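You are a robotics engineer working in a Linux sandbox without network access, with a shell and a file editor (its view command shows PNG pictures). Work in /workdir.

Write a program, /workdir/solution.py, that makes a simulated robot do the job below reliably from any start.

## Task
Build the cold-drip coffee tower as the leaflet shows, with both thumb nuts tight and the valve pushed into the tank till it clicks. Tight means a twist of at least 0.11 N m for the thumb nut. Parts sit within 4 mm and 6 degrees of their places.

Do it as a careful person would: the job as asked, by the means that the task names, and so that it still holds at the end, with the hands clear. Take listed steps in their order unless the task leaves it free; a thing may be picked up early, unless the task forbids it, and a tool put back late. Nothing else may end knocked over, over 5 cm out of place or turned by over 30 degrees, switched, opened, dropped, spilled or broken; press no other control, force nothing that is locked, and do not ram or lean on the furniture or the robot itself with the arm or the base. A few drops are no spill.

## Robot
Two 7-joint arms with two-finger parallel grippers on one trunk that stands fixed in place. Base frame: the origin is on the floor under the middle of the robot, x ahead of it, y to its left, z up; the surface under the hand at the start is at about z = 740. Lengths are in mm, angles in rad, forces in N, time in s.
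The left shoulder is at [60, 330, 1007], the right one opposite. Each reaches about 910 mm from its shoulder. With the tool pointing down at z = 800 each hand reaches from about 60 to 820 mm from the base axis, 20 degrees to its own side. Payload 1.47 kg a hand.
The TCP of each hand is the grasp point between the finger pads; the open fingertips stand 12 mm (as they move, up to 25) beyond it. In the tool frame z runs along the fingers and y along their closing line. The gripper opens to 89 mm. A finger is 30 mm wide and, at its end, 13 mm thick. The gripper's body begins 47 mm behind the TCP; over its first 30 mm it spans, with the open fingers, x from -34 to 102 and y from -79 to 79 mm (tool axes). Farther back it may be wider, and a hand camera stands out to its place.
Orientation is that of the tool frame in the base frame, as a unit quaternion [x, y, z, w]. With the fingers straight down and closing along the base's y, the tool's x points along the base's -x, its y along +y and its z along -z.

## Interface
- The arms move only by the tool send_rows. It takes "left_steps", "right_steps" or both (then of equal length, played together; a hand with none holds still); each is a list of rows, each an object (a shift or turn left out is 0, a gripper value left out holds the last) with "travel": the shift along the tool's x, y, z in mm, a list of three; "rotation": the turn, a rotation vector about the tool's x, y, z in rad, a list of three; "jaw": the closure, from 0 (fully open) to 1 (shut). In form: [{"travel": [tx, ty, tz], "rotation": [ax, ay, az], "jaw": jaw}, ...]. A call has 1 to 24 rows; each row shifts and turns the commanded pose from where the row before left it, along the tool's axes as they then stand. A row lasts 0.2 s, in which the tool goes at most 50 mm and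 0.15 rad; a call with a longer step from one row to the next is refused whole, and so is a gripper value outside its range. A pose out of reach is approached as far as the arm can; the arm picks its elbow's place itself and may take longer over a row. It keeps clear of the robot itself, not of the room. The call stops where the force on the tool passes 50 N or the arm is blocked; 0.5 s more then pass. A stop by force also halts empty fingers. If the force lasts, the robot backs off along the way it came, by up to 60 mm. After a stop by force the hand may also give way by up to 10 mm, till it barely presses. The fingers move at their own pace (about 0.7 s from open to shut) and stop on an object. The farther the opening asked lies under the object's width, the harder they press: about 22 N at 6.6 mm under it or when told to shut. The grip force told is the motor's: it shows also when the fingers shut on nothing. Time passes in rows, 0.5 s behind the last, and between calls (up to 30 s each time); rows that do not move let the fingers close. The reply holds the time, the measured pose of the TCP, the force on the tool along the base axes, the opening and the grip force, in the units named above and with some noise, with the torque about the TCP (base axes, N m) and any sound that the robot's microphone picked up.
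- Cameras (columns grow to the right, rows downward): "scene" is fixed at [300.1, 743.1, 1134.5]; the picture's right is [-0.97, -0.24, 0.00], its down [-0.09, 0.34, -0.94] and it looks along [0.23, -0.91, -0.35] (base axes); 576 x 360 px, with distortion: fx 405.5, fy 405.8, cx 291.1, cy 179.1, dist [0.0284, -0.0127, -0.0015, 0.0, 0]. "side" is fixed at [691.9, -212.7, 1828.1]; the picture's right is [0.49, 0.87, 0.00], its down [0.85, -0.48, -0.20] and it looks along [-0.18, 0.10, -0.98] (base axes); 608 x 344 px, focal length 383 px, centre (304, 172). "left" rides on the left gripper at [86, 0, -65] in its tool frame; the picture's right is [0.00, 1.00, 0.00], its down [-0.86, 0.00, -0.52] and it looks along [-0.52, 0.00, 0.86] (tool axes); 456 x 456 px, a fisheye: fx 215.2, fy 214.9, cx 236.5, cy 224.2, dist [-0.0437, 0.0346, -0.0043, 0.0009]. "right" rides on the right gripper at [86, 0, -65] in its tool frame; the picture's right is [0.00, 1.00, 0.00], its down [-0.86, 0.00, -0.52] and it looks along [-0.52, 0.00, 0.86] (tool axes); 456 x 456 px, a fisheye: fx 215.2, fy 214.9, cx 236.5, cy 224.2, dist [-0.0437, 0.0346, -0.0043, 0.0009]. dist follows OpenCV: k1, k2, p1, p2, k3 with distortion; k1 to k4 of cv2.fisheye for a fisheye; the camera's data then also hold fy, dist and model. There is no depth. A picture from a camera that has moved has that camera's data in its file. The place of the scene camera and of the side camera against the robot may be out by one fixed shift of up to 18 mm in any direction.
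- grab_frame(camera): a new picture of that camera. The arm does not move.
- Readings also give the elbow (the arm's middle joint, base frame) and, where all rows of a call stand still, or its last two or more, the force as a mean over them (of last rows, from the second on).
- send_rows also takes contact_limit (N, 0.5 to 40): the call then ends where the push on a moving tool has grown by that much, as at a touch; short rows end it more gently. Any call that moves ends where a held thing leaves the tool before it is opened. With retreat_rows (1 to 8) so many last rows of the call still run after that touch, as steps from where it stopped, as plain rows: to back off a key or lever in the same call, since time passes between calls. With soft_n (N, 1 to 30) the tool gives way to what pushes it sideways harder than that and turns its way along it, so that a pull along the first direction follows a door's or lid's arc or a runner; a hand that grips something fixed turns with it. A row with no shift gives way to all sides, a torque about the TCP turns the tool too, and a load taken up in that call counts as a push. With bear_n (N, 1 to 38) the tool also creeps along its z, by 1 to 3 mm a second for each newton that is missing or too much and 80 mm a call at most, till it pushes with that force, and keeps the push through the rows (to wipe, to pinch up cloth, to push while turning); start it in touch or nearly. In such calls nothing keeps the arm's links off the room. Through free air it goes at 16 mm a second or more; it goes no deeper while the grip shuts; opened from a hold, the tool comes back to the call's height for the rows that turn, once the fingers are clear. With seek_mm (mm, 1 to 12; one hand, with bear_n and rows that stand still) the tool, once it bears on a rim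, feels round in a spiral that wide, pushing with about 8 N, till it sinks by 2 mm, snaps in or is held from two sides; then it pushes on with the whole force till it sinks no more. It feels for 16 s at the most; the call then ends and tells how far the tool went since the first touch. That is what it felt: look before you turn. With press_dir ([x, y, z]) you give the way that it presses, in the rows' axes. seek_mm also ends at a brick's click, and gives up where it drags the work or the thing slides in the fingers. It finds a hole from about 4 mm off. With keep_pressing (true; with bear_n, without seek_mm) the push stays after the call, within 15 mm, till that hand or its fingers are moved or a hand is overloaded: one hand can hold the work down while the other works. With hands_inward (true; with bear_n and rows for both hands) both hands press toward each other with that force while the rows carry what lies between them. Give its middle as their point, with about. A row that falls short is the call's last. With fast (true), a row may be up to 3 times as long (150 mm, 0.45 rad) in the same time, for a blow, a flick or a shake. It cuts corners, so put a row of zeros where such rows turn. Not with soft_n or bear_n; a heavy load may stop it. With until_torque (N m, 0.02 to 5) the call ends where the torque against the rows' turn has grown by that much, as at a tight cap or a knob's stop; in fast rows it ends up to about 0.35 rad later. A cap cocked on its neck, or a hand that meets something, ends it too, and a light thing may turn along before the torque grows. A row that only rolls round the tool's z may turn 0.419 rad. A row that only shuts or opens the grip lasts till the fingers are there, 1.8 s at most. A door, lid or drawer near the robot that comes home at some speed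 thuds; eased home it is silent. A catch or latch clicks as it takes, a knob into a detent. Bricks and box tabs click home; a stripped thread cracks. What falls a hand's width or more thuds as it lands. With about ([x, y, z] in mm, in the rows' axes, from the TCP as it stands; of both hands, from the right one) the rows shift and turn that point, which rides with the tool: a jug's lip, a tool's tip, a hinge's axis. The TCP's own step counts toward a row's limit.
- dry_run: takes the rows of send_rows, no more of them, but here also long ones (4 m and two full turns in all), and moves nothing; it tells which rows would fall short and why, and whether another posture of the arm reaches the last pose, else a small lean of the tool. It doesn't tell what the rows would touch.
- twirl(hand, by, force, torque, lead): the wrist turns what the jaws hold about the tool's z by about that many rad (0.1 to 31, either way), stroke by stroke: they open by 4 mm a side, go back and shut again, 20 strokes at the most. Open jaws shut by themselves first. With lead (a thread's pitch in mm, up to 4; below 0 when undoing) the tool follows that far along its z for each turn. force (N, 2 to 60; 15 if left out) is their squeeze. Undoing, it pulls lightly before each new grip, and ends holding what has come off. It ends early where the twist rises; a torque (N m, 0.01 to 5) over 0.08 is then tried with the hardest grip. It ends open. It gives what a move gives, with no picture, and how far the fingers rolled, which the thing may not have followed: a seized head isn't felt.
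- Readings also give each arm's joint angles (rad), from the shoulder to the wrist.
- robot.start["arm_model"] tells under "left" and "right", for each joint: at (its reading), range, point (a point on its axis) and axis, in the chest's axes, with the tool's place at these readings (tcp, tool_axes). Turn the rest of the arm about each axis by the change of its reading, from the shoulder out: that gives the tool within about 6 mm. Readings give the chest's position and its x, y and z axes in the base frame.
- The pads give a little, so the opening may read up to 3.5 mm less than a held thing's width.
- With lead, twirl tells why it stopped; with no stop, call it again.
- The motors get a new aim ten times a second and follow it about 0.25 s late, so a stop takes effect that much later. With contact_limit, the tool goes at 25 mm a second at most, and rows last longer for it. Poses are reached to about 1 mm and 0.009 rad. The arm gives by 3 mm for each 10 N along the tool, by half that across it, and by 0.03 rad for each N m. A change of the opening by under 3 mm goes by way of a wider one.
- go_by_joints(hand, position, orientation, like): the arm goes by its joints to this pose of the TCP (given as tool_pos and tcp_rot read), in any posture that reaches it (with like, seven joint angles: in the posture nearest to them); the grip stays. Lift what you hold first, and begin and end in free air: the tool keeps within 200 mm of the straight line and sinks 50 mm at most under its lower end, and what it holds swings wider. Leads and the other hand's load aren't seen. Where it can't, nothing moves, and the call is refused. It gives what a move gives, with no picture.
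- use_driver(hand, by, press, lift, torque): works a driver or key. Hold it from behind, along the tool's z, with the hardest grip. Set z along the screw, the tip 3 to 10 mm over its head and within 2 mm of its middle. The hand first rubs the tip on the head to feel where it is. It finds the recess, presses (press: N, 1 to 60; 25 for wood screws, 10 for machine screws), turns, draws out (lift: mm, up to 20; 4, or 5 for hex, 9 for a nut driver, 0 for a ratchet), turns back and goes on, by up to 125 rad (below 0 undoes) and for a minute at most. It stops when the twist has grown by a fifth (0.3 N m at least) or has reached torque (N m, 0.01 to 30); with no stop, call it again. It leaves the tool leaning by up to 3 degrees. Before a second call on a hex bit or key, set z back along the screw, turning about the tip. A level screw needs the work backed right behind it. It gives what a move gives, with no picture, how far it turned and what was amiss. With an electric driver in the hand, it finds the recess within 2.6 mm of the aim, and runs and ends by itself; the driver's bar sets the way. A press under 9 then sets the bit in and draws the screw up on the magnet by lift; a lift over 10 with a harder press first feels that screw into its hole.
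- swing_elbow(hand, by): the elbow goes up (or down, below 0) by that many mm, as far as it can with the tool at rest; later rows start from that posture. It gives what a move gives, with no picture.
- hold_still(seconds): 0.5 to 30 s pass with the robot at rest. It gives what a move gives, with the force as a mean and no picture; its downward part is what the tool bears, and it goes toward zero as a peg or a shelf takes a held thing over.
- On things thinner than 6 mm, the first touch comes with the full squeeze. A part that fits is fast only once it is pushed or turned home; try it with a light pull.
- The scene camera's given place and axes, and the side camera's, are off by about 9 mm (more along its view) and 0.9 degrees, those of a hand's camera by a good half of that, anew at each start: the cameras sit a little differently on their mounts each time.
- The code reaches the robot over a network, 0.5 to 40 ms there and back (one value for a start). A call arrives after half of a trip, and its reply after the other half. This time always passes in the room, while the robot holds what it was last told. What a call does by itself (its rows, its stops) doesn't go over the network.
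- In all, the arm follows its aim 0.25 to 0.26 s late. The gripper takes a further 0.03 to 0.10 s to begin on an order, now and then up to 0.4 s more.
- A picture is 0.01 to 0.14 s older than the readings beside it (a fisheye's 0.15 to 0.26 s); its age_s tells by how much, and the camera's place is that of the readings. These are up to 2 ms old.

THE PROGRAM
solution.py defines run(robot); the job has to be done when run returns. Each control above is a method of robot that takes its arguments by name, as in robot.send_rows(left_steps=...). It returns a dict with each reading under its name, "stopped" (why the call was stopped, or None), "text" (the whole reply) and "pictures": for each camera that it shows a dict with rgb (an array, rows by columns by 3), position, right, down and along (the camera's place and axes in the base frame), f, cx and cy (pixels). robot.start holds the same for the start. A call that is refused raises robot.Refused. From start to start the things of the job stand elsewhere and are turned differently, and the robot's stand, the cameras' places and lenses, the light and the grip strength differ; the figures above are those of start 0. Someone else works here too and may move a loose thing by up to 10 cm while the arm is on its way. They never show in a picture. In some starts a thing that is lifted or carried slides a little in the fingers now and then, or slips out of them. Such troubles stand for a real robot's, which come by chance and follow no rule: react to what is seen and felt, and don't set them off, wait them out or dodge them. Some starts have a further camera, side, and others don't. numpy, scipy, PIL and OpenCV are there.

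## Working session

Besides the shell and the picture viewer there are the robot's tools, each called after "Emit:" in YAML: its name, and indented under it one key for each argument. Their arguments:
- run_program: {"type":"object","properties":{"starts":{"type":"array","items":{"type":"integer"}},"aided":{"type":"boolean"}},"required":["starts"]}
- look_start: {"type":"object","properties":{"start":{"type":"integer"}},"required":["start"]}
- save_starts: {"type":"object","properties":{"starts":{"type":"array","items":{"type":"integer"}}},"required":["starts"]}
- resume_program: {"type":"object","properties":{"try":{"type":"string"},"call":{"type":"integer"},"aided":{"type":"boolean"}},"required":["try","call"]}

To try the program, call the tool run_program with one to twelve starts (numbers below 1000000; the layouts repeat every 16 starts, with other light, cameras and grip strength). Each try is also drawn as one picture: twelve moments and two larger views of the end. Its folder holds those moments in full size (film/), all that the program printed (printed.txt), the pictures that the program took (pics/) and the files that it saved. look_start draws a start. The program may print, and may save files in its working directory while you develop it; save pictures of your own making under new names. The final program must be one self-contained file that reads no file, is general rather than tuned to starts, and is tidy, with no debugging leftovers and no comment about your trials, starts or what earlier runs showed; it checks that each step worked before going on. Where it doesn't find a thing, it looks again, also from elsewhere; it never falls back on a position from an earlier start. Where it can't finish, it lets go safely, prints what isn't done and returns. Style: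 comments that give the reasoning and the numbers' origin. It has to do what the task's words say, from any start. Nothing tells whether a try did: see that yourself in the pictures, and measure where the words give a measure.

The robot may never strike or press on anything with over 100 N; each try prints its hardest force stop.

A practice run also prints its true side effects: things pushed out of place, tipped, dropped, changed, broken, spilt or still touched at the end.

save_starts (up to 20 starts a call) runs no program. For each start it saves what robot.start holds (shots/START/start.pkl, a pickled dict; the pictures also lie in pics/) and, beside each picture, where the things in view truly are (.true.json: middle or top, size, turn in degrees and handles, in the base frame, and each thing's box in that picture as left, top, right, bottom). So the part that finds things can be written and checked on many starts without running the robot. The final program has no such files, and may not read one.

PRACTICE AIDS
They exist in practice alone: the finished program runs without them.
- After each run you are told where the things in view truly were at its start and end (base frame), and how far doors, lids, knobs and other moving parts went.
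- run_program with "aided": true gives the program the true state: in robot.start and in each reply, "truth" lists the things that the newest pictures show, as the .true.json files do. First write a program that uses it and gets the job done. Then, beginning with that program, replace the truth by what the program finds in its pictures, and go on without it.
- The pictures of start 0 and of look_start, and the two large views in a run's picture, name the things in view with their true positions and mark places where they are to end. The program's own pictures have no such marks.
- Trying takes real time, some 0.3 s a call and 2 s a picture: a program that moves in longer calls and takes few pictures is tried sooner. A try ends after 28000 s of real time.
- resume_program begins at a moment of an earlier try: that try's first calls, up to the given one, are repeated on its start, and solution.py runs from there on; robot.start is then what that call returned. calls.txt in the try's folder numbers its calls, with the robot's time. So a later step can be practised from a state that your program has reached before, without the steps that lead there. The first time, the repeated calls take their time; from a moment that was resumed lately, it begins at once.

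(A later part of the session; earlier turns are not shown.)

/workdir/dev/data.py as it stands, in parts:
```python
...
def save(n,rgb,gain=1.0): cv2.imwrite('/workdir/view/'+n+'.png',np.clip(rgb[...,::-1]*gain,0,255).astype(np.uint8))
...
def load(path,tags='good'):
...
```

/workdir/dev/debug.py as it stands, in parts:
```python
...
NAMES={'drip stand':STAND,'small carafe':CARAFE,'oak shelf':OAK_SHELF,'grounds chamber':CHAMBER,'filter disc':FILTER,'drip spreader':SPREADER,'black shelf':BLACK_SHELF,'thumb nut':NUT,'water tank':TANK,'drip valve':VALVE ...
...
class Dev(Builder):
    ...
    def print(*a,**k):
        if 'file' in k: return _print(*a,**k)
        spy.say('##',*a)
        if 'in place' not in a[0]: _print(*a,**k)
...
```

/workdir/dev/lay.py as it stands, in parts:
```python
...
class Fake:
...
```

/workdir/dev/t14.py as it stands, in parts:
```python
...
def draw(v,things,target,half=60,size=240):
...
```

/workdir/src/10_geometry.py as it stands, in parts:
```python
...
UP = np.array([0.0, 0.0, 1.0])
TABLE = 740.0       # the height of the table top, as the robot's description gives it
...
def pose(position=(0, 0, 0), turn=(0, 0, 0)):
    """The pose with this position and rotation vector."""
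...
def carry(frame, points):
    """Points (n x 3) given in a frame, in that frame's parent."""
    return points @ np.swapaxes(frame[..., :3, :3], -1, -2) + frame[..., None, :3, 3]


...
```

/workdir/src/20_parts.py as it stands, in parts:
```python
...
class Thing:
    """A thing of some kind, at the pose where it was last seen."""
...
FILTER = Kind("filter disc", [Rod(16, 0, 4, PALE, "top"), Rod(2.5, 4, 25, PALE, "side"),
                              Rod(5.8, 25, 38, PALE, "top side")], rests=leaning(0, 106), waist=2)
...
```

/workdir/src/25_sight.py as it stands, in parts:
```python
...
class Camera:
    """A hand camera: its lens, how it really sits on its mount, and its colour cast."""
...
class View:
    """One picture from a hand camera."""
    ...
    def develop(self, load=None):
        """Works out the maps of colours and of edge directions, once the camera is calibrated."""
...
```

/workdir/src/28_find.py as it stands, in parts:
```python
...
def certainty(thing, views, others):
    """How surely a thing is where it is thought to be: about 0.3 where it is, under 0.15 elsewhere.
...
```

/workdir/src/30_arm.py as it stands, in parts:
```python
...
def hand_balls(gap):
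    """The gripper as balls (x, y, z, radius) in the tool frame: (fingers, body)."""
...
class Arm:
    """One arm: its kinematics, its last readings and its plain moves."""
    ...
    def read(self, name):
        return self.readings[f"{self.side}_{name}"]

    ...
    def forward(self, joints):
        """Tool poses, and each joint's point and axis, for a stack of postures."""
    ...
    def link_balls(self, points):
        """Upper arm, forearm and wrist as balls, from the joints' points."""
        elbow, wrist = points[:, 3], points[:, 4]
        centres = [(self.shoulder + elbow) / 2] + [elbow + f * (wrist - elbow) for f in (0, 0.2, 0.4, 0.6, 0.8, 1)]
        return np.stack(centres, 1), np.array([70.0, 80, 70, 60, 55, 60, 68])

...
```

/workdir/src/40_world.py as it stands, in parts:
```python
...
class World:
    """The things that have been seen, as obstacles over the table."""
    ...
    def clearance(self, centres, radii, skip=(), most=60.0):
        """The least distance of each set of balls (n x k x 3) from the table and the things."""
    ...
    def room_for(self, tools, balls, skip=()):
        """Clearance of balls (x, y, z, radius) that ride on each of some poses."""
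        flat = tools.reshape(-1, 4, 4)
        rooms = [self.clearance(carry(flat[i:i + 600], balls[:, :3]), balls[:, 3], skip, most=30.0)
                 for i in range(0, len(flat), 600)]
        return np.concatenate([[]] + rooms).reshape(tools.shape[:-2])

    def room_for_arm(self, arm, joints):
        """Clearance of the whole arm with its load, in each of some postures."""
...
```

```bash
cd /workdir && cat src/60_build.py; cat dev/debug.py dev/mk.sh dev/lg.sh
```

```text
# ------------------------------------------------------------------ building

TOUCH = 4.0         # N that count as a touch; the force reading scatters by 0.7 N
TWIST = 0.16        # N m for the nuts: the 0.11 asked for, and twice the scatter of the torque reading
# Where a part doesn't go in at the measured place, it is tried on a spiral around it. Each point is
# about 1.3 mm from its neighbours, which is less than the play of the tightest fit from side to side.
SPIRAL = [0.75 * math.sqrt(i) * np.array([math.cos(2.4 * i), math.sin(2.4 * i), 0]) for i in (0, *range(2, 22))]


class Builder(Scout):
    """Carries out the leaflet's steps."""

    def __init__(self, robot):
        super().__init__(robot)
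        self.done = []

    def build(self):
        self.survey()
        self.persist(self.bring_in_reach)
        for step in STEPS:
            part = self.persist(self.mount, step)
            if step.kind is NUT:
                self.persist(self.tighten, step, part)
            self.done.append(step)
            print(f"The {step.kind.name} is in place.")

    def persist(self, action, *arguments):
        """Tries an action again and again, with the hands and the world set right in between."""
        for _ in range(7):
            try:
                return action(*arguments)
            except Setback as setback:
                print(f"Setback: {setback}.")
                self.recover()
        return action(*arguments)

    def recover(self):
        """Frees the hands after a setback, and looks for what they have lost."""
        for arm in self.arms:
            load = arm.load
            if load and arm.gap > load.kind.width - 5:
                self.put_down(arm)
            elif load:
                load.pose, arm.load = arm.tool @ arm.grip, None
                self.world.things.remove(load)
                self.withdraw(arm)
                self.world.things.append(load)
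                self.find_again(load)
            elif arm not in self.parked:
                self.withdraw(arm)

    def withdraw(self, arm):
        """Backs an empty hand off along its fingers till it has room to open wide, and opens it."""
        backed = arm.tool @ pose(np.outer(np.arange(0, -280, -10), UP))
        free = self.world.room_for(backed, np.vstack([hand(arm.gap), hand(JAW_OPEN)])) >= GATE_ROOM
        arm.aim = arm.tool
        arm.line(backed[free.argmax()], 12)
        arm.open_to(JAW_OPEN)

    def seat_of(self, step, height):
        """The pose of a part at some height over its place, centred on the part that takes it in."""
        host = self.host_of(step)
        middle = carry(host.pose, np.array([[step.x, 0, TABLE + step.entry - host.pose[2, 3]]]))[0]
        return pose([*middle[:2], TABLE + height], heading_of(self.tower[0].pose) * UP)

    def host_of(self, step):
        return next(thing for thing in self.tower if thing.kind is step.host)

    def mount(self, step):
        """Takes a loose part to its seat, by way of a stop if need be, and checks that it sits there."""
        loose = [thing for thing in self.world.of_kind(step.kind) if thing not in self.tower]
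        part = loose[0] if loose else self.search(step.kind)
        for _ in range(4):
            arm, stop = self.take(part, self.seat_of(step, step.release))
            if stop is None:
                self.insert(arm, step)
                self.check_seat(arm, step, part)
                return part
            self.set_down(arm, [stop])
        raise Setback(f"the {step.kind.name} gets no nearer to its place")

    def take(self, part, seat):
        """Has a close look at a part and lifts it. Returns the arm, and the stop that it is bound for or None."""
        visit, stop = plan_way(self.world, self.arms, part, seat)
        for _ in range(5):
            arm, before = visit.arm, part.pose
            self.go(arm, visit.empty, visit.empty_posture)
            views = self.glance(arm, part)
            lost = [] if self.confirm(part, views) else [part]
            lost += [thing for thing in self.strays(views) if thing is not part]
            for thing in lost:
                self.find_again(thing, views)
            same = not lost and apart(before, part.pose) < 6 and before[:3, 2] @ part.pose[:3, 2] > math.cos(0.07)
            visit = same and best_visit(self.world, arm, part, turns_of(part.kind, part.pose), visit.hold, TAKING, 0.5)
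            if visit:
                self.grasp(visit, part)
                return arm, stop
            visit, stop = plan_way(self.world, self.arms, part, seat)
        raise Setback(f"the {part.kind.name} isn't seen twice in the same place")

    def reach_in(self, visit, gap):
        """Brings the open fingers from their gate to either side of a thing, feeling for anything in the way."""
        arm = visit.arm
        self.go(arm, visit.empty, visit.empty_posture)
        arm.open_to(gap)
        arm.settle_on(visit.empty, within=1.0)
        way = (visit.tool - visit.empty)[:3, 3]
        if not arm.line(shifted(arm.aim, way - 3 * unit(way)), 5, contact_limit=TOUCH)["stopped"]:
            arm.settle_on(visit.tool)
        if apart(arm.tool, visit.tool) > 5:
            raise Setback("the fingers met something on their way in")

    def grasp(self, visit, part):
        arm = visit.arm
        self.reach_in(visit, part.kind.width + TAKING)
        arm.open_to(0.0)
        if not -4 < arm.gap - part.kind.width < 3:
            width = arm.gap
            arm.open_to(part.kind.width + TAKING)
            raise Setback(f"the fingers shut to {width:.0f} mm, which is not the {part.kind.name}'s width")
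        # The pads centre the part between them and square it with themselves.
        grip = inverse(visit.hold)
        grip[[0, 2], 3] += (inverse(arm.tool) @ visit.tool)[[0, 2], 3]
        arm.load, arm.grip = part, grip
        arm.line(shifted(arm.aim, (visit.loaded - visit.tool)[:3, 3]), 8)

    def bring_over(self, arm, places):
        """Carries the load to the gate above the first of some places that its hold allows."""
        for place in places:
            visit = best_visit(self.world, arm, arm.load, turns_of(arm.load.kind, place), inverse(arm.grip), LEAVING, 1.5)
            if visit:
                self.go(arm, visit.loaded, visit.loaded_posture)
                return visit
        raise Setback(f"the {arm.load.kind.name} can't be put in its place as it is held")

    def check_grip(self, arm, views):
        arm.grip = measure_grip(arm.load.kind, arm.grip, [view.from_hand() for view in views]).pose

    def let_go(self, visit):
        arm = visit.arm
        part, arm.load = arm.load, None
        part.pose = arm.tool @ arm.grip
        arm.open_to(part.kind.width + LEAVING)
        arm.line(shifted(arm.aim, (visit.empty - visit.tool)[:3, 3]), 10)
        arm.open_to(JAW_OPEN)

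    def set_down(self, arm, places):
        """Stands the load on the table or on a board."""
        self.bring_over(arm, places)
        self.check_grip(arm, [self.view(arm)])
        visit, part = self.bring_over(arm, places), arm.load
        arm.line(shifted(visit.tool, -2 * UP), 3, contact_limit=TOUCH)
        self.let_go(visit)
        part.pose = visit.tool @ arm.grip

    def put_down(self, arm):
        """Gets rid of a load that can't go to its seat: upright on a free place, or else where it came from."""
        self.set_down(arm, resting_places(self.world, self.arms, arm.load) * (arm.load.kind in STEADY) + [arm.load.pose])

    def insert(self, arm, step):
        """Measures the hold and the tower from just above it, and lowers the load into its place."""
        host = self.host_of(step)
        self.bring_over(arm, [self.seat_of(step, step.release)])
        views = self.glance(arm, host)
        self.check_grip(arm, views)
        if not self.check_tower(views, host):
            self.put_down(arm)
            self.find_tower_again()
            raise Setback("the tower was not where it had been")
        visit = self.bring_over(arm, [self.seat_of(step, step.release)])
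        high = step.entry - step.release + 4
        for offset in SPIRAL:
            arm.line(shifted(visit.tool, offset + high * UP), 6)
            arm.settle_on(shifted(visit.tool, offset + high * UP))
            reply = arm.line(shifted(arm.aim, -(high + 1.5) * UP), 3, contact_limit=TOUCH)
            # A rim or a shoulder stops a part at least 6 mm short.
            short = arm.tool[2, 3] - visit.tool[2, 3]
            if short < 3:
                break
            high = short + 4
            arm.line(shifted(arm.aim, 4 * UP), 4)
        else:
            arm.line(visit.loaded, 6)
            raise Setback(f"the {step.kind.name} stops {short:.0f} mm above its place")
        if step.kind is VALVE:
            self.click(visit, reply)
        self.let_go(visit)

    def click(self, visit, reply):
        """Pushes the valve on till it clicks; the pads begin to slip on its knob at about 15 N."""
        for force in (8, 13):
            if "click" not in reply["text"]:
                reply = visit.arm.line(shifted(visit.arm.aim, -8 * UP), 2, contact_limit=force)
        if "click" not in reply["text"]:
            visit.arm.line(visit.loaded, 6)
            raise Setback("the valve gave no click")

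    def check_seat(self, arm, step, part):
        """Looks whether a part that was let go sits within the 4 mm and 6 degrees that are allowed."""
        guesses = [min(turns_of(part.kind, self.seat_of(step, height)), key=lambda frame: sweep(frame, part.pose))
                   for height in (step.release if step.kind is NUT else step.seat, step.entry)]
        part.pose = guesses[0]
        views = self.glance(arm, part)
        self.check_tower(views, self.host_of(step))
        trials = [Thing(part.kind, guess) for guess in guesses]
        others = [thing for thing in self.world.things if thing is not part]
        for trial in trials:
            fit([trial], views, others, (3, 3, 3, 0.05, 0.05, 0.05))
        marks = [certainty(trial, views, others) for trial in trials]
        part.pose = trials[np.argmax(marks)].pose
        self.marks = marks
        if max(marks) < 0.6 * SURE:
            self.find_again(part, views)
            raise Setback(f"the {part.kind.name} didn't stay in its place")
        off = apart(part.pose, self.seat_of(step, guesses[0][2, 3] - TABLE))
        if off > 3.5 or lean_of(part.pose) > 5:
            raise Setback(f"the {part.kind.name} sits {off:.0f} mm and {lean_of(part.pose):.0f} degrees off its place")
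        self.tower.append(part)

    def upright_visit(self, thing, above, headings):
        """A visit straight from above, at one of some headings, with the fingertips so many mm over a thing's foot."""
        hold = pose((above + finger_tip(thing.kind.width)) * UP) @ TOOL_DOWN
        frames = pose(thing.pose[:3, 3], np.outer(headings, UP))
        visits = [best_visit(self.world, arm, thing, frames, hold, LEAVING + 2, 0.5) for arm in self.arms]
        return min(filter(None, visits), key=lambda visit: visit.cost + 2 * (visit.arm in self.parked), default=None)

    def tighten(self, step, nut):
        """Turns a nut down its thread, of 1.5 mm pitch, till the twist is reached with the nut on the shelf."""
        for _ in range(2):
            visit = self.upright_visit(nut, 3.5, np.arange(24) * math.pi / 12)
            if not visit:
                raise Setback("no arm reaches the nut from straight above")
            arm = visit.arm
            if arm in self.parked:
                self.go(arm, visit.empty, visit.empty_posture)
                self.check_tower(self.glance(arm, nut), nut)
        self.reach_in(visit, NUT.width + LEAVING + 2)
        # The nut takes four turns; each call makes two and a half.
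        for _ in range(5):
            tight = "rose to the torque" in arm.call("twirl", hand=arm.side, by=15, torque=TWIST, lead=1.5)["text"]
            if tight:
                break
            # The tool follows the thread even where the nut doesn't; it must not come down on the shelf.
            arm.aim = arm.tool
            arm.line(shifted(arm.aim, max(0.0, TABLE + step.seat + visit.hold[2, 3] - arm.aim[2, 3]) * UP))
        nut.pose = pose((arm.tool @ inverse(visit.hold))[:3, 3])
        self.withdraw(arm)
        views = self.glance(arm, nut)
        self.check_tower(views, self.tower[0])
        fit([nut], views, self.world.things, (2, 2, 3, 0.01, 0.01, 0.01))
        high = nut.pose[2, 3] - TABLE - step.seat
        if not tight or high > 2.5:
            raise Setback(f"the nut is {'tight' if tight else 'loose'}, {high:.0f} mm above the shelf")

    def bring_in_reach(self):
        """Slides the stand nearer, as little as will do, if no arm could turn one of the nuts from straight above."""
        stand = self.tower[0]
        # The TCP is 297 mm over the table when the open fingers are well clear of a nut on its rod.
        nuts = pose([[x, 0, 297] for x in POSTS]) @ TOOL_DOWN

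        def stretch(shift):
            return np.min([arm.stretch(shifted(stand.pose @ nuts, shift)) for arm in self.arms], 0).max()

        shifts = sorted(np.mgrid[-140:141:5, -140:141:5, 0:1].reshape(3, -1).T, key=np.linalg.norm)
        if stretch(0) > REACH - 5:
            if not any(stretch(shift) < REACH - 10 and self.slide_stand(shift) for shift in shifts):
                print("There is no room to slide the stand nearer.")
            elif stretch(0) > REACH - 5:
                raise Setback("the stand is still too far off")

    def slide_stand(self, shift):
        """Pulls the stand along by its leading rod, if its way is free."""
        stand = self.tower[0]
        way = pose(np.linspace(shift / 8, shift, 8))
        # The base's outline is held 9 mm up, so that the table keeps its distance and a board doesn't.
        if self.world.room_for(way @ shifted(stand.pose, 9 * UP), STAND.balls(np.eye(4)), (stand,)).min() < 8:
            return False
        place = pose([max(POSTS, key=lambda x: x * stand.pose[:3, 0] @ shift), 0, 195])
        # The fingers close along the pull, so that they keep the stand from tipping.
        headings = math.atan2(shift[1], shift[0]) + np.array([-0.5, 0.5]) * math.pi
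        visit = self.upright_visit(Thing(HANDLE, stand.pose @ place), 0.0, headings)
        if not visit:
            return False
        arm = visit.arm
        self.go(arm, visit.empty, visit.empty_posture)
        if not self.check_tower(self.glance(arm, stand), stand):
            self.find_tower_again()
            raise Setback("the stand was not where it had been")
        self.reach_in(self.upright_visit(Thing(HANDLE, stand.pose @ place), 0.0, headings) or visit, HANDLE.width + 9)
        arm.open_to(0.0)
        start = arm.tool
        arm.line(shifted(arm.aim, shift), 5, contact_limit=15)
        stand.pose = shifted(stand.pose, (arm.tool - start)[:3, 3] * [1, 1, 0])
        arm.open_to(HANDLE.width + 9)
        self.withdraw(arm)
        views = self.glance(arm, stand)
        if not (self.confirm(stand, views) and self.check_tower(views, stand)):
            self.find_tower_again()
        return True

    def finish(self):
        """Leaves the hands empty and out of the way, and tells what is not done."""
        for arm in self.arms:
            try:
                if arm.load and arm.gap > arm.load.kind.width - 5:
                    self.put_down(arm)
                arm.load = None
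                if arm not in self.parked:
                    self.withdraw(arm)
                    self.park(arm)
            except (Setback, self.robot.Refused) as setback:
                print(f"The {arm.side} hand can't be taken out of the way: {setback}.")
        left = [step.kind.name for step in STEPS if step not in self.done]
        print("Not done: " + ", ".join(left) + "." if left else "The tower is built.")


def run(robot):
    builder = Builder(robot)
    try:
        builder.build()
    except (Setback, robot.Refused) as setback:
        print(f"Giving up: {setback}.")
    builder.finish()

# ======================= development only
import pickle,time,os,sys,traceback
np.set_printoptions(precision=1,suppress=True,linewidth=200)
cv2.setNumThreads(1)
NAMES={'drip stand':STAND,'small carafe':CARAFE,'oak shelf':OAK_SHELF,'grounds chamber':CHAMBER,'filter disc':FILTER,'drip spreader':SPREADER,'black shelf':BLACK_SHELF,'thumb nut':NUT,'water tank':TANK,'drip valve':VALVE,'tank lid':LID,'glassware board':GLASS_BOARD,'shelf board':SHELF_BOARD,'tower leaflet':LEAFLET,'scrap tray':TRAY}
KN={k:n for n,k in NAMES.items()}
class Spy:
    def __init__(s,r,n0=0): s.r=r; s.start=r.start; s.Refused=r.Refused; s.n=n0; s.truth=[]; s.t=0; s.views=[]; s.out=open('log.txt','w')
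    def __getattr__(s,name):
        def f(**k):
            rep=getattr(s.r,name)(**k); s.n+=1; s.t=rep.get('time_s',s.t)
            if rep.get('truth'): s.truth=rep['truth']
            if name=='grab_frame': s.pic=rep['pictures'][k['camera']]
            for l in rep['text'].split('\n'):
                if l.startswith(('heard','fingers rolled')) or l.startswith('stopped') and 'contact_limit' not in k: s.say('   ',name,l[:150])
            if name=='go_by_joints': s.say('    adopt')
            return rep
        return f
    def say(s,*a): print('%d %.0f'%(s.n,s.t),*a,file=s.out,flush=True)
def terr(spy,kind,frame):
    c=[t for t in spy.truth if NAMES.get(t['name']) is kind]
    if not c: return '?'
    m=frame[:3,:3]@kind.middle+frame[:3,3]; t=min(c,key=lambda t:np.linalg.norm(m-t['centre']))
    s='err %s tilt %.0f/%d'%(m-t['centre'],lean_of(frame),t['tilt'])
    if not kind.round: s+=' yaw %.1f'%((math.degrees(heading_of(frame))-t['yaw']+45)%90-45)
    return s
def things_of(b): return [(KN.get(t.kind),t.pose) for t in b.world.things]
class Dev(Builder):
    def dump(s,tag,views,**k):
        s.nd=getattr(s,'nd',0)+1
        pickle.dump(dict(tag=tag,views=[v.raw for v in views],things=things_of(s),tower=[s.world.things.index(t) for t in s.tower if t in s.world.things],**k),open('d%03d_%s.pkl'%(s.nd,tag),'wb'))
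    def view(s,arm):
        v=super().view(arm); p=dict(s.robot.pic); p['rgb']=cv2.imencode('.png',p['rgb'])[1]
        v.raw=dict(pic=p,tool=v.tool,gap=v.gap,side=arm.side,mount=v.camera.mount,white=v.camera.white,truth=s.robot.truth,load=arm.load and (KN[arm.load.kind],arm.grip))
        s.robot.views.append(v); return v
    def travel(s,arm,target,posture):
        try: super().travel(arm,target,posture)
        finally:
            if np.abs(arm.joints-posture)[3:].max()>.5 or sweep(arm.tool,target)>7: s.robot.say('    astray',arm.side,np.array2string(arm.joints,precision=2),np.array2string(posture,precision=2),'%.1f'%sweep(arm.tool,target))
    def survey(s):
        if RESUME: return
        super().survey(); s.dump('survey',s.robot.views); T={}
        for v in s.robot.views:
            for t in v.raw['truth']: T[t['name'],round(t['centre'][0]/8),round(t['centre'][1]/8)]=t
        s.robot.truth=list(T.values()); s.robot.views.clear()
        for t in s.world.things: s.robot.say('survey',t.kind.name,t.middle.round(),terr(s.robot,t.kind,t.pose))
    def confirm(s,thing,views):
        s.dump('confirm',views,i=s.world.things.index(thing)); log.clear(); r=super().confirm(thing,views)
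        s.robot.say('  confirm',r,len(views),[(round(float(m),2),round(lean_of(x.pose))) for m,x in log[1:]],terr(s.robot,thing.kind,thing.pose)); return r
    def strays(s,views):
        r=super().strays(views)
        for t in r: s.robot.say('  stray',t.kind.name,terr(s.robot,t.kind,t.pose))
        return r
    def find_again(s,thing,views=()):
        s.robot.views.clear(); old=things_of(s); i=s.world.things.index(thing)
        try: super().find_again(thing,views)
        finally: s.dump('again',list(views)+s.robot.views,old=old,i=i)
        s.robot.say('  found again',thing.kind.name,thing.middle.round(),terr(s.robot,thing.kind,thing.pose))
    def check_grip(s,arm,views):
        s.dump('grip',views); g=arm.grip; super().check_grip(arm,views); k=arm.load.kind
        m=lambda G:G[:3,:3]@k.middle+G[:3,3]
        s.robot.say('  grip change',m(arm.grip)-m(g),np.degrees(turn_between(g,arm.grip)),'c %.2f'%certainty(Thing(k,arm.grip),[v.from_hand() for v in views],[]),terr(s.robot,k,arm.tool@arm.grip),'| prior',terr(s.robot,k,arm.tool@g))
    def check_tower(s,views,host):
        s.dump('tower',views,i=s.world.things.index(host)); r=super().check_tower(views,host)
        s.robot.say('  tower',r,len(views),'c %.2f %.2f'%tuple(certainty(t,views,s.world.things) for t in (s.tower[0],host)),terr(s.robot,STAND,s.tower[0].pose),'| host',terr(s.robot,host.kind,host.pose)); return r
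    def grasp(s,v,part):
        h=v.hold; s.robot.say('  grasp',v.arm.side,'slant %.0f'%math.degrees(math.atan2(-h[0,2],-h[2,2])),'roll %.0f'%math.degrees(math.asin(h[1,2])),'hold',h[:3,3],'cost %.1f'%v.cost,v.arm.joints)
        super().grasp(v,part); s.robot.say('  held gap',v.arm.gap)
    def set_down(s,arm,places):
        s.robot.say('  set down',places[0][:3,3]); super().set_down(arm,places)
    def let_go(s,v):
        s.robot.say('  let go: off plan',(v.arm.tool-v.tool)[:3,3],'pokes',getattr(v.arm,'pokes',[])); v.arm.pokes=[]; super().let_go(v)
    def check_seat(s,arm,step,part):
        s.marks=[]; s.robot.views.clear()
        try: super().check_seat(arm,step,part)
        finally: s.robot.say('  seat',np.array2string(np.array(s.marks),precision=2),terr(s.robot,part.kind,part.pose),'z %.1f'%(part.pose[2,3]-TABLE),'cpu %.0f'%time.process_time())
    def tighten(s,step,nut):
        s.checkpoint('tighten')
        try: super().tighten(step,nut)
        finally: s.robot.say('  nut',terr(s.robot,NUT,nut.pose),'z %.1f'%(nut.pose[2,3]-TABLE))
    def checkpoint(s,name):
        s.robot.say('==',name); s.robot.views.clear()
        pickle.dump(dict(things=things_of(s),tower=[s.world.things.index(t) for t in s.tower],done=len(s.done),front=s.world.front,parked=[a.side for a in s.parked],
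            cams=[(s.cameras[a].mount,s.cameras[a].white) for a in s.arms]),open('state%d.pkl'%s.robot.n,'wb'))
    def bring_in_reach(s):
        s.checkpoint('reach'); super().bring_in_reach()
    def mount(s,step):
        s.checkpoint(step.kind.name); return super().mount(step)
_play=Arm.play
def play(s,poses,**o):
    r=_play(s,poses,**o)
    if s.load and 'contact_limit' in o: s.pokes=getattr(s,'pokes',[])+[round(float((s.tool@s.grip)[2,3]-TABLE),1)]
    return r
Arm.play=play
_print=print
def run(robot):
    global print
    spy=Spy(robot,RESUME[1] if RESUME else 0); t0=time.time()
    def print(*a,**k):
        if 'file' in k: return _print(*a,**k)
        spy.say('##',*a)
        if 'in place' not in a[0]: _print(*a,**k)
    b=Dev(spy)
    try:
        if RESUME:
            st=pickle.load(open('/workdir/runs/%s/state%d.pkl'%RESUME[:2],'rb'))
            b.world.things=[Thing(NAMES[n],p) for n,p in st['things']]; b.tower=[b.world.things[i] for i in st['tower']]; b.done=list(STEPS[:st['done']]); b.world.front=st['front']
            b.parked={a for a in b.arms if a.side in st['parked']}
            for a,(m,w) in zip(b.arms,st['cams']): b.cameras[a].mount,b.cameras[a].white=m,w
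            if not st['done']: b.persist(b.bring_in_reach)
            for step in STEPS[st['done']:RESUME[2]]:
                part=b.tower[-1] if len(b.tower)>len(b.done)+1 else b.persist(b.mount,step)
                if step.kind is NUT: b.persist(b.tighten,step,part)
                b.done.append(step)
        else: b.build()
    except (Setback,robot.Refused) as e: print('Giving up: %s'%e); spy.say(traceback.format_exc())
    except Exception: print(traceback.format_exc()[-900:]); return
    b.finish(); _print('sim %.0f real %.0f cpu %.0f'%(spy.t,time.time()-t0,time.process_time()))
# usage: mk.sh [final | "('run',call,laststep)"]
cd /workdir
if [ "$1" = final ]; then cat src/*.py > solution.py; else (cat src/*.py; echo "RESUME=${1:-None}"; cat dev/debug.py) > solution.py; fi
python -c "import ast;ast.parse(open('solution.py').read())" && wc -l solution.py
for s in "$@"; do echo "=== $s"; grep -v -e '^  File' -e '^    ' -e ' survey ' -e 'is in place' -e '^Trace' -e '^$' -e '^Setback' /workdir/runs/$s/log.txt | uniq | cut -c1-190; done
```

```bash
cd /workdir && ls runs | tail -30; ls runs/015_start16; bash dev/lg.sh 015_start16 | head -70; cat dev/data.py dev/t14.py dev/lay.py
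```

```text
011_start22
011_start23
011_start24
011_start26
011_start27
011_start28
012_start29
012_start30
012_start31
012_start57
013_start16
013_start17
013_start18
013_start19
013_start20
013_start21
013_start22
013_start23
013_start24
013_start25
013_start26
013_start27
014_start16
014_start23
014_start25
015_start16
015_start19
015_start23
015_start25
015_start26
calls.txt
d001_survey.pkl
d002_confirm.pkl
d003_grip.pkl
d004_tower.pkl
d005_tower.pkl
d006_confirm.pkl
d007_grip.pkl
d008_tower.pkl
d009_tower.pkl
d010_confirm.pkl
d011_grip.pkl
d012_tower.pkl
d013_tower.pkl
d014_confirm.pkl
d015_again.pkl
d016_confirm.pkl
d017_grip.pkl
d018_tower.pkl
d019_tower.pkl
d020_again.pkl
d021_confirm.pkl
d022_again.pkl
d023_again.pkl
film
film.png
log.txt
pics
printed.txt
solution.py
state151.pkl
state192.pkl
state246.pkl
state291.pkl
state347.pkl
state375.pkl
state377.pkl
state379.pkl
state381.pkl
state383.pkl
state385.pkl
=== 015_start16
24 40     adopt
81 154     adopt
131 260     adopt
133 266     astray left [-1.01 -0.47  1.34  2.29  0.54  1.04  2.34] [ 0.4  -0.1   0.03  2.32  0.    0.92  2.75] 2.0
143 281     adopt
151 290 == reach
151 290 == carafe
161 309   confirm True 3 [(0.4, 0)] err [-0.2 -0.1  0.5] tilt 0/0
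161 309   grasp right slant -0 roll 0 hold [-0.   0.  58.6] cost -10.6 [ 0.  -0.1 -0.2  2.4 -0.   0.8 -2.5]
168 320   held gap 55.9
177 335   grip change [-0.4 -0.2  1. ] [ 0.1 -0.1 -0. ] c 0.40 err [ 0.1 -0.5 -1.3] tilt 0/0 | prior err [-0.1 -0.1 -0.3] tilt 0/0
177 335   tower True 3 c 0.32 0.32 err [-1.2 -0.3 -0. ] tilt 0/0 yaw 0.5 | host err [-1.2 -0.3 -0. ] tilt 0/0 yaw 0.5
181 344   let go: off plan [-0.2 -0.3 -1. ] pokes [21.0]
192 360   tower True 3 c 0.44 0.44 err [-0.9 -0.4 -0. ] tilt 0/0 yaw 0.4 | host err [-0.9 -0.4 -0. ] tilt 0/0 yaw 0.4
192 360   seat [0.42 0.  ] err [-0.7 -0.2  0.3] tilt 0/0 z 21.8 cpu 66
192 360 == oak shelf
201 379   confirm True 3 [(0.4, 0)] err [-0.1 -0.4  0.5] tilt 0/0 yaw -0.6
201 379   grasp right slant -0 roll 0 hold [-8.   0.  18.7] cost -10.3 [ 0.7  0.7 -0.   1.5  0.   1.   0. ]
212 392   held gap 57.8
222 407   grip change [-0.6 -0.2 -0.5] [-0.  -0.6  0.2] c 0.52 err [-0.1 -0.6 -0. ] tilt 1/0 yaw 0.2 | prior err [ 0.1  0.1 -0.5] tilt 0/0 yaw 0.4
222 407   tower True 3 c 0.49 0.49 err [-1.1 -0.7 -0. ] tilt 0/0 yaw 0.4 | host err [-1.1 -0.7 -0. ] tilt 0/0 yaw 0.4
235 427   let go: off plan [ 0.4 -1.   0.5] pokes [166.8, 135.5]
246 439   tower True 3 c 0.40 0.40 err [-0.9 -0.6 -0. ] tilt 0/0 yaw 0.4 | host err [-0.9 -0.6 -0. ] tilt 0/0 yaw 0.4
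246 439   seat [0.35 0.  ] err [-0.3 -0.2  0.7] tilt 0/0 yaw 0.0 z 135.2 cpu 75
246 439 == grounds chamber
255 458   confirm True 3 [(0.42, 0)] err [-0.7 -0.1  0. ] tilt 0/0
255 458   grasp right slant -0 roll 0 hold [-0.  0. 66.] cost -10.8 [ 0.   0.5 -0.3  1.7  0.2  1.   0.4]
264 470   held gap 39.8
274 485   grip change [ 0.5  0.2 -1.6] [ 0.   0.2 -0. ] c 0.44 err [ 0.2 -0.5  1.2] tilt 0/1 | prior err [-0.2 -0.1 -0.4] tilt 0/1
274 485   tower True 3 c 0.31 0.41 err [-1.  -0.9 -0. ] tilt 0/0 yaw 0.5 | host err [-0.4 -0.5  0.7] tilt 0/0 yaw 0.2
280 495   let go: off plan [ 0.6 -0.5  2.2] pokes [112.2]
291 510   tower True 3 c 0.41 0.48 err [-1.2 -0.9 -0. ] tilt 0/0 yaw 0.4 | host err [-0.7 -0.7  0.7] tilt 0/0 yaw 0.1
291 510   seat [0.41 0.08] err [-1.1 -0.5  0.9] tilt 1/0 z 110.9 cpu 83
291 510 == filter disc
300 526   confirm False 3 [] err [58.4 11.8 -0. ] tilt 0/0
300 526   stray filter disc err [58.4 11.8 -0. ] tilt 0/0
300 526 ## Looking for the filter disc again.
300 526   found again filter disc [ 544. -554.  759.] err [-0.5 -0.   0. ] tilt 0/0
309 540   confirm True 3 [(0.43, 0)] err [-0.6  0.3 -0. ] tilt 0/0
309 540   grasp right slant -0 roll 0 hold [-0.   0.  52.4] cost -10.8 [ 0.2  0.3 -0.6  2.1  0.3  0.8  1.3]
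318 550   held gap 11.7
328 568   grip change [-1.2  0.1  1.1] [-0.   0.3  0. ] c 0.40 err [-0.4  0.5 -0.8] tilt 1/0 | prior err [-0.6 -0.7  0.3] tilt 0/0
328 568   tower True 3 c 0.39 0.42 err [-1.2 -0.8 -0. ] tilt 0/0 yaw 0.4 | host err [-1.2 -0.5  0.8] tilt 1/0
334 577   let go: off plan [ 0.8 -0.9 -2.2] pokes [152.8]
345 588   tower True 3 c 0.51 0.44 err [-1.2 -0.8 -0. ] tilt 0/0 yaw 0.3 | host err [-0.9 -0.6  0.8] tilt 0/0
345 588 ## Looking for the filter disc again.
345 588   found again filter disc [ 558. -229.  759.] err [  30.9  -95.9 -131. ] tilt 0/0
345 588   seat [0.   0.08] err [  30.9  -95.9 -131. ] tilt 0/0 z 0.0 cpu 96
345 588 ## Setback: the filter disc didn't stay in its place.
347 592 == filter disc
356 617   confirm False 3 [(0.18, 106)] err [  30.9  -95.9 -131. ] tilt 0/0
356 617   stray black shelf err [-0.5 -1.2  0.5] tilt 0/0 yaw -0.5
356 617   stray filter disc err [  30.9  -95.9 -131. ] tilt 0/0
356 617 ## Looking for the filter disc again.
356 617   found again filter disc [ 639. -205.  751.] err [ 111.8  -71.5 -138.7] tilt 106/0
356 617 ## Looking for the black shelf again.
373 651   found again black shelf [632. 120. 766.] err [ 0.3 -0.5  0.5] tilt 0/0 yaw -0.5
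373 651 ## Setback: no arm can take the filter disc from where it lies to its place.
375 683 == filter disc
375 683 ## Setback: no arm can take the filter disc from where it lies to its place.
377 714 == filter disc
377 714 ## Setback: no arm can take the filter disc from where it lies to its place.
379 745 == filter disc
379 745 ## Setback: no arm can take the filter disc from where it lies to its place.
381 777 == filter disc
381 777 ## Setback: no arm can take the filter disc from where it lies to its place.
383 808 == filter disc
383 808 ## Setback: no arm can take the filter disc from where it lies to its place.
385 840 == filter disc
"loads the src modules and the survey data"
import sys,pickle,glob,time,os
for f in sorted(glob.glob('/workdir/src/*.py')): exec(compile(open(f).read(),f,'exec'))
cv2.setNumThreads(1)
np.set_printoptions(precision=2,suppress=True,linewidth=200)
def save(n,rgb,gain=1.0): cv2.imwrite('/workdir/view/'+n+'.png',np.clip(rgb[...,::-1]*gain,0,255).astype(np.uint8))
SURVEYS=sorted(glob.glob('/workdir/runs/01[34]*/survey.pkl'))
NAMES={'drip stand':STAND,'small carafe':CARAFE,'oak shelf':OAK_SHELF,'grounds chamber':CHAMBER,'filter disc':FILTER,'drip spreader':SPREADER,'black shelf':BLACK_SHELF,'thumb nut':NUT,'water tank':TANK,'drip valve':VALVE,'tank lid':LID,'glassware board':GLASS_BOARD,'shelf board':SHELF_BOARD,'tower leaflet':LEAFLET,'scrap tray':TRAY}
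def views_of(log):
    cams={}; views=[]
    for r in log:
        s=r.get('side') or list(r['pictures'])[0]; p=r['pictures'][s]; rd=r['readings']
        if s not in cams: cams[s]=Camera(p)
        v=View(cams[s],p,pose(rd[s+'_tool_pos'],Rotation.from_quat(rd[s+'_tcp_rot']).as_rotvec()),rd[s+'_finger_gap']); v.tag=r.get('tag'); v.truth=r['truth']; v.side=s; views.append(v)
    return cams,views
def true_thing(t):
    k=NAMES[t['name']]; a=math.radians(t['yaw'])
    if k is LEAFLET:
        T=pose([*t['centre'][:2],740],[0,0,a])@pose([0,-96.5,0],[math.pi/3,0,0])
    else: T=pose([*t['centre'][:2],t['foot_top_z'][0]],[0,0,a+(math.pi/2 if k in (GLASS_BOARD,SHELF_BOARD,TRAY) else 0)])
    th=Thing(k,T); th.t=t; return th
def true_things(views):
    out={}
    for v in views:
        for t in v.truth:
            if t['name'] not in NAMES: continue
            key=t['name'] if t['name']!='thumb nut' else (round(t['centre'][0]/8),round(t['centre'][1]/8))
            out.setdefault(key,true_thing(t))
    return list(out.values())
def load(path,tags='good'):
    if tags=='good' and not os.path.exists(path+'.calgood'): tags=None
    c=path+'.cal%s'%(tags or '')
    log=pickle.load(open(path,'rb'))['log'] if path.endswith('.pkl') else [pickle.load(open(f,'rb')) for f in sorted(glob.glob(path+'/snap_*.pkl'))]
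    cams,views=views_of(log)
    if not os.path.exists(c):
        for s,cam in cams.items(): cam.calibrate([v for v in views if v.side==s and (tags is None or v.tag==tags)])
        pickle.dump({s:(cam.mount,cam.white) for s,cam in cams.items()},open(c,'wb'))
    for s,x in pickle.load(open(c,'rb')).items(): cams[s].mount,cams[s].white=x
    for v in views: v.develop()
    return cams,views
def best_truth(t,views,others):
    "the true pose of a tilted thing: its azimuth by trial"
    k=t.kind; P=spin(np.arange(0,6.28,.1))@pose(turn=[math.radians(t.t['tilt']),0,0])
    P[:,:3,3]=t.t['centre']-carry(P,k.middle[None])[:,0]; th=Thing(k,P[0]); vs=best_views(th,views,others)
    e,c=likeness(k,P,vs); th.pose=P[e.argmax()]; th.t=t.t; return th,vs
exec(open('/workdir/dev/data.py').read())
def err(th,T):
    c=[x for x in T if x.kind is th.kind]; 
    if not c: return 999,0,None
    if th.kind.round:
        # truth gives the middle of the bounding box
        p=carry(th.pose,th.kind.skin); m=th.middle
        t=min(c,key=lambda x:np.linalg.norm(m-x.t['centre'])); return np.linalg.norm(m-t.t['centre']),lean_of(th.pose)-t.t['tilt'],t
    t=c[0]; d=np.degrees(heading_of(th.pose)-heading_of(t.pose)); per=360 if th.kind in(GLASS_BOARD,LEAFLET) else 180
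    return apart(th.pose,t.pose),(d+per/2)%per-per/2,t
def draw(v,things,target,half=60,size=240):
    c=v.pose[:3,3]; a=unit(target-c); r=unit(np.cross(a,UP+[1e-3,0,0])); d=np.cross(a,r); D=np.linalg.norm(target-c)
    g=(np.arange(size)-size/2+.5)*2*half/size
    uv=v.pixels(target+g[None,:,None]*r+g[:,None,None]*d).astype(np.float32); im=cv2.remap(np.clip(v.rgb/v.camera.white*200,0,255).astype(np.uint8),uv,None,cv2.INTER_CUBIC)
    for th in things:
        e=carry(inverse(th.pose),c[None]); o,sh=th.kind.outline(e[None]); ok=sh[0]&~th.kind.hides(o[0,:,:3],e)
        for p in carry(th.pose,o[0,ok,:3])-c:
            p=p*D/(p@a); cv2.circle(im,(int((p@r/half+1)*size/2),int((p@d/half+1)*size/2)),1,(0,255,0),-1)
    return im
if __name__=='__main__':
  for i in map(int,sys.argv[1:]):
    f=SURVEYS[i]; cams,views=load(f); T=true_things(views); found=[]; area=(240,-720,960,640); out=[]
    if f.split('/')[3][-2:] in ('20','28'): views=views[:18]
    for k in (GLASS_BOARD,SHELF_BOARD,STAND,OAK_SHELF,BLACK_SHELF,LEAFLET,TRAY,VALVE,NUT,NUT,CHAMBER,CARAFE,TANK,LID,SPREADER,FILTER):
        t0=time.time(); log.clear(); 
        th=find(k,[v for v in views if v.tag=='high' or k.round],found,area if k.round else (area[0],-720,1000,720))
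        if not th: out.append((k.name,f,0,0,999,0,0,0,9)); continue
        found.append(th); c=[m for m,x in log if x is th][0]
        false=max([0]+[m for m,x in log if err(x,T)[0]>40])
        out.append((k.name,f,time.time()-t0,c,*err(th,T)[:2],false,th.parts[1],max([0]+[m/c for m,x in log if err(x,T)[0]<40 and abs(err(x,T)[1])>10])))
        if k is SHELF_BOARD:
            P=np.vstack([carry(t.pose,t.kind.skin) for t in found]); area=(P[:,0].min()-50,P[:,1].min()-130,P[:,0].max()+130,P[:,1].max()+130)
    pickle.dump(out,open(f'/tmp/ev{i}.pkl','wb'))
"true layouts for planning offline"
exec(open('/workdir/dev/data.py').read())
import json
class Fake:
    def __init__(s,i): s.start=pickle.load(open(f'/workdir/shots/{i}/start.pkl','rb'))
def layout(i):
    c=f'/tmp/lay{i}.pkl'
    if not os.path.exists(c):
        f=SURVEYS[i] if i<12 else glob.glob(f'/workdir/runs/01[12]_start{i+16}/survey.pkl')[0]
        cams,views=load(f); views=views[:14]; T=true_things(views)
        for t in T:
            if t.t['tilt']>2: t.pose=best_truth(t,views,[])[0].pose
        pickle.dump([(t.t['name'],t.pose) for t in T],open(c,'wb'))
    w=World(); w.things=[Thing(NAMES[n],p) for n,p in pickle.load(open(c,'rb'))]
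    b=w.of_kind(SHELF_BOARD)[0]
    if carry(inverse(b.pose),w.of_kind(BLACK_SHELF)[0].middle[None])[0,0]<0: b.pose=b.pose@spin(math.pi)
    w.front=min(carry(t.pose,t.kind.skin)[:,0].min() for t in w.of_kind(SHELF_BOARD,GLASS_BOARD))
    r=Fake(i); rd=dict(r.start); return w,[Arm(r,s,rd) for s in('left','right')]
def tell(v):
    h=v.hold; return '%s sl%d r%d x%.0f tipz%.0f c%.1f'%(v.arm.side[0],round(math.degrees(math.atan2(-h[0,2],-h[2,2]))),round(math.degrees(math.asin(h[1,2]))),h[0,3],h[2,3]+h[2,2]*22,v.cost)
if __name__=='__main__':
  for i in map(int,sys.argv[1:]):
    w,arms=layout(i); st=w.of_kind(STAND)[0]; done=[]; out=[]
    st.pose=shifted(st.pose,{4:[-35,-15,0],5:[-25,0,0],7:[-80,-25,0]}.get(i,[0,0,0]))
    for s in STEPS:
        th=[t for t in w.of_kind(s.kind) if t not in done][0]; seat=st.pose@pose([s.x,0,s.release]); t0=time.time(); txt=''
        try:
            for _ in range(3):
                v,stop=plan_way(w,arms,th,seat); txt+=tell(v)
                if stop is None: break
                txt+=' >%s> '%stop[:3,3].round(); th.pose=stop
        except Setback as e: txt+='FAIL'
        out.append('%s[%s %.0fs]'%(s.kind.name.split()[-1][:4],txt,time.time()-t0)); th.pose=st.pose@pose([s.x,0,s.seat]); done.append(th)
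    print(i,*out,flush=True)
```

View /workdir/start0/pics/000_side.png

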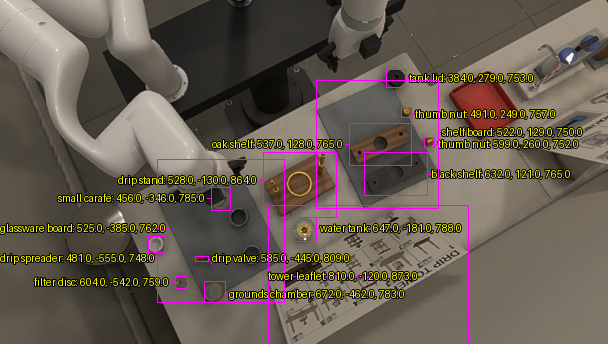

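```bash
cd /workdir && cat > dev/dd.py <<'EOF'
"loads dumps of the dev build"
exec(open('/workdir/dev/t14.py').read().split("if __name__")[0])
def undump(path):
    d=pickle.load(open(path if path[0]=='/' else '/workdir/runs/'+path,'rb')); cams={}; views=[]
    for r in d['views']:
        p=dict(r['pic']); p['rgb']=cv2.imdecode(p['rgb'],1)
        cam=cams.setdefault(r['side'],Camera(p))
        if r['white'] is not None: cam.mount,cam.white=r['mount'],r['white']
        v=View(cam,p,r['tool'],r['gap']); v.truth=r['truth']; v.side=r['side']; v.load=r['load'] and Thing(NAMES[r['load'][0]],r['load'][1]); views.append(v)
    for v in views: v.develop(v.load)
    things=[Thing(NAMES[n],p) for n,p in d['things'] if n]
    return d,views,things
def sheet(name,rows):
    save(name,np.vstack([np.hstack(r) for r in rows]))
EOF
cat > /tmp/a.py <<'EOF'
exec(open('/workdir/dev/dd.py').read())
rows=[]
for run in ('015_start16','015_start25','015_start26','015_start23'):
    fs=sorted(glob.glob('/workdir/runs/%s/d*_tower.pkl'%run))
    for f in fs:
        d,views,things=undump(f)
        fl=[t for t in things if t.kind is FILTER]
        if fl and abs(fl[0].pose[2,3]-TABLE-131)<2:
            print(f); th=fl[0]; oth=[t for t in things if t is not th]
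            print(certainty(th,views,oth),th.parts, certainty(th,views,[]),th.parts)
            rows.append([draw(v,x,th.middle+10*UP,45,200) for v in views for x in ([],[th])]); break
sheet('a',rows)
EOF
export OMP_NUM_THREADS=1 OPENBLAS_NUM_THREADS=1; python /tmp/a.py
```

```text
/workdir/runs/015_start16/d019_tower.pkl
0.0 (np.float64(0.15312859704417567), np.float64(0.0), np.float64(0.5469807258709116)) 0.2211752661505831 (np.float64(0.16165124742608322), np.float64(0.4), np.float64(0.5721362341981312))
/workdir/runs/015_start25/d017_tower.pkl
0.0 (np.float64(0.10019387352851129), np.float64(0.0), np.float64(0.6012824769194491)) 0.18660445515742938 (np.float64(0.10210885081374854), np.float64(0.4074074074074074), np.float64(0.6215100633973704))
/workdir/runs/015_start26/d017_tower.pkl
0.0 (np.float64(0.06727827845081207), np.float64(0.0), np.float64(0.513775343163471)) 0.12720405561276396 (np.float64(0.08474248442156561), np.float64(0.32142857142857145), np.float64(0.5590583606152257))
/workdir/runs/015_start23/d028_tower.pkl
0.0 (np.float64(0.14217175879786093), np.float64(0.0), np.float64(0.5569777482987999)) 0.13211441177515032 (np.float64(0.11931188044876888), np.float64(0.27586206896551724), np.float64(0.5815112233100943))
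```

View /workdir/view/a.png

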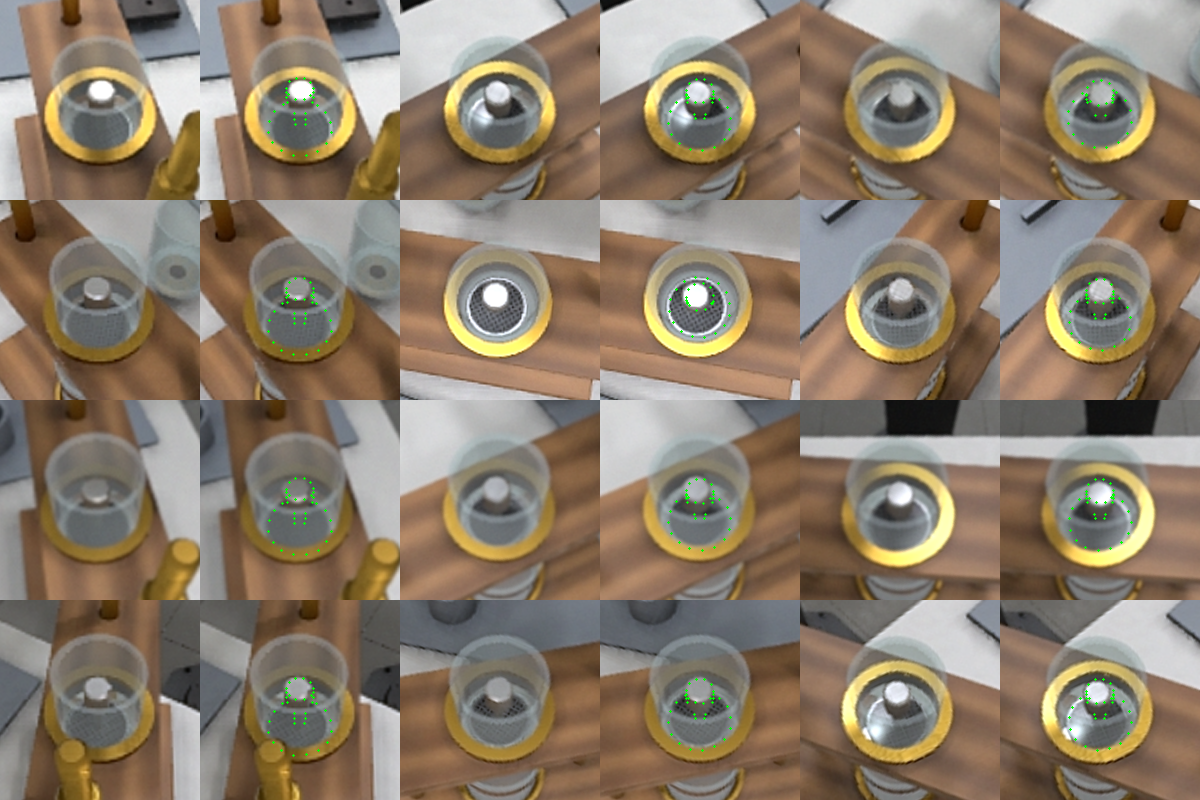

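```bash
cd /workdir && grep -h "pokes" runs/015_*/log.txt | grep ',' ; tail -5 runs/015_start19/calls.txt; tail -22 runs/015_start19/log.txt | cut -c1-160; grep -n -B6 "pokes.*,.*,.*," runs/015_*/log.txt | cut -c1-200
```

```text
235 427   let go: off plan [ 0.4 -1.   0.5] pokes [166.8, 135.5]
291 515   let go: off plan [ 0.1 -0.8  0.4] pokes [182.4, 135.4]
198 342   let go: off plan [-0.3  1.7  0. ] pokes [165.1, 146.8, 145.4, 147.3, 149.4, 135.0]
103 215.6 s send_rows
104 216.3 s send_rows
105 219.5 s send_rows
106 220.2 s send_rows
107 224.2 s send_rows
    s.checkpoint(step.kind.name); return super().mount(step)
                                         ~~~~~~~~~~~~~^^^^^^
  File "solution.py", line 1610, in mount
    arm, stop = self.take(part, self.seat_of(step, step.release))
                ~~~~~~~~~^^^^^^^^^^^^^^^^^^^^^^^^^^^^^^^^^^^^^^^^
  File "solution.py", line 1623, in take
    self.go(arm, visit.empty, visit.empty_posture)
    ~~~~~~~^^^^^^^^^^^^^^^^^^^^^^^^^^^^^^^^^^^^^^^
  File "solution.py", line 1335, in go
    self.travel(arm, target, posture)
    ~~~~~~~~~~~^^^^^^^^^^^^^^^^^^^^^^
  File "solution.py", line 1898, in travel
    try: super().travel(arm,target,posture)
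         ~~~~~~~~~~~~~~^^^^^^^^^^^^^^^^^^^^
  File "solution.py", line 1340, in travel
    stopped = arm.follow(self.world.route(arm, posture), target, 25 if arm.load else 45)["stopped"]
                         ~~~~~~~~~~~~~~~~^^^^^^^^^^^^^^
  File "solution.py", line 1044, in route
    raise Setback("there is no free way for the arm")
<run_path>.Setback: there is no free way for the arm

107 224 ## Not done: carafe, oak shelf, grounds chamber, filter disc, drip spreader, black shelf, thumb nut, thumb nut, water tank, drip valve, tank lid.
runs/015_start25/log.txt-30-132 252 == oak shelf
runs/015_start25/log.txt-31-142 274   confirm True 3 [(0.41, 0)] err [-0.6 -0.6  0.5] tilt 0/0 yaw -0.1
runs/015_start25/log.txt-32-142 274   grasp left slant -0 roll 0 hold [-8.   0.  18.7] cost -10.2 [ 0.1  0.5  0.2  1.9 -0.1  0.8 -0.4]
runs/015_start25/log.txt-33-151 285   held gap 57.9
runs/015_start25/log.txt-34-161 302   grip change [-1.1  0.2 -0.2] [-0.1 -0.3 -0. ] c 0.45 err [ 0.  -0.1 -0.5] tilt 1/1 yaw 0.3 | prior err [-1.  -0.4 -0.7] tilt 0/1 yaw 0.3
runs/015_start25/log.txt-35-161 302   tower True 3 c 0.48 0.48 err [-0.5 -0.3  0. ] tilt 0/0 yaw 0.4 | host err [-0.5 -0.3  0. ] tilt 0/0 yaw 0.4
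runs/015_start25/log.txt:36:198 342   let go: off plan [-0.3  1.7  0. ] pokes [165.1, 146.8, 145.4, 147.3, 149.4, 135.0]
```

```bash
cd /workdir && cat > /tmp/a.py <<'EOF'
exec(open('/workdir/dev/lay.py').read().split("if __name__")[0])
st=pickle.load(open('/workdir/runs/015_start19/state90.pkl','rb'))
w=World([Thing(NAMES[n],p) for n,p in st['things']]); r=Fake(3); rd=dict(r.start); arm=Arm(r,'left',rd)
q=np.array([[0.28,-0.11,0.16,2.33,0.02,0.92,-2.49]]); T,P,_=arm.forward(q); print(T[0], w.room_for_arm(arm,q))
balls=np.vstack(hand_balls(88.9)); print((carry(T,balls[:,:3])[...,0]-balls[:,3]).min(), w.room_for(T,balls), w.clearance(*arm.link_balls(P)))
for t in w.things: print(t.kind.name,t.middle, World([t]).room_for(T,balls), World([t]).clearance(*arm.link_balls(P)))
EOF
python /tmp/a.py
```

```text
[[ -0.97  -0.22   0.   436.  ]
 [ -0.22   0.97   0.   151.97]
 [ -0.     0.    -1.   911.3 ]
 [  0.     0.     0.     1.  ]] [30.]
324.25588733193865 [30.] [60.]
glassware board [ 474.65 -383.04  762.  ] [30.] [60.]
shelf board [479.22 161.21 750.  ] [30.] [60.]
stand [ 437.27 -104.22  864.  ] [30.] [60.]
oak shelf [493.94 166.38 765.5 ] [30.] [60.]
black shelf [589.38 166.85 765.5 ] [30.] [60.]
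leaflet [ 744.88 -135.9   872.31] [30.] [60.]
scrap tray [535.41 458.18 755.  ] [30.] [60.]
drip valve [ 534.56 -444.87  809.5 ] [30.] [60.]
thumb nut [399.66 249.92 757.  ] [30.] [60.]
thumb nut [511.39 301.83 749.  ] [30.] [60.]
grounds chamber [601.45 -64.44 775.  ] [30.] [60.]
carafe [ 294.11 -304.79  782.41] [30.] [60.]
water tank [ 547.82 -278.92  796.5 ] [30.] [60.]
tank lid [315.73  93.77 755.44] [30.] [60.]
drip spreader [ 549.03 -513.9   754.97] [30.] [60.]
filter disc [ 426.39 -459.74  767.  ] [30.] [60.]
```

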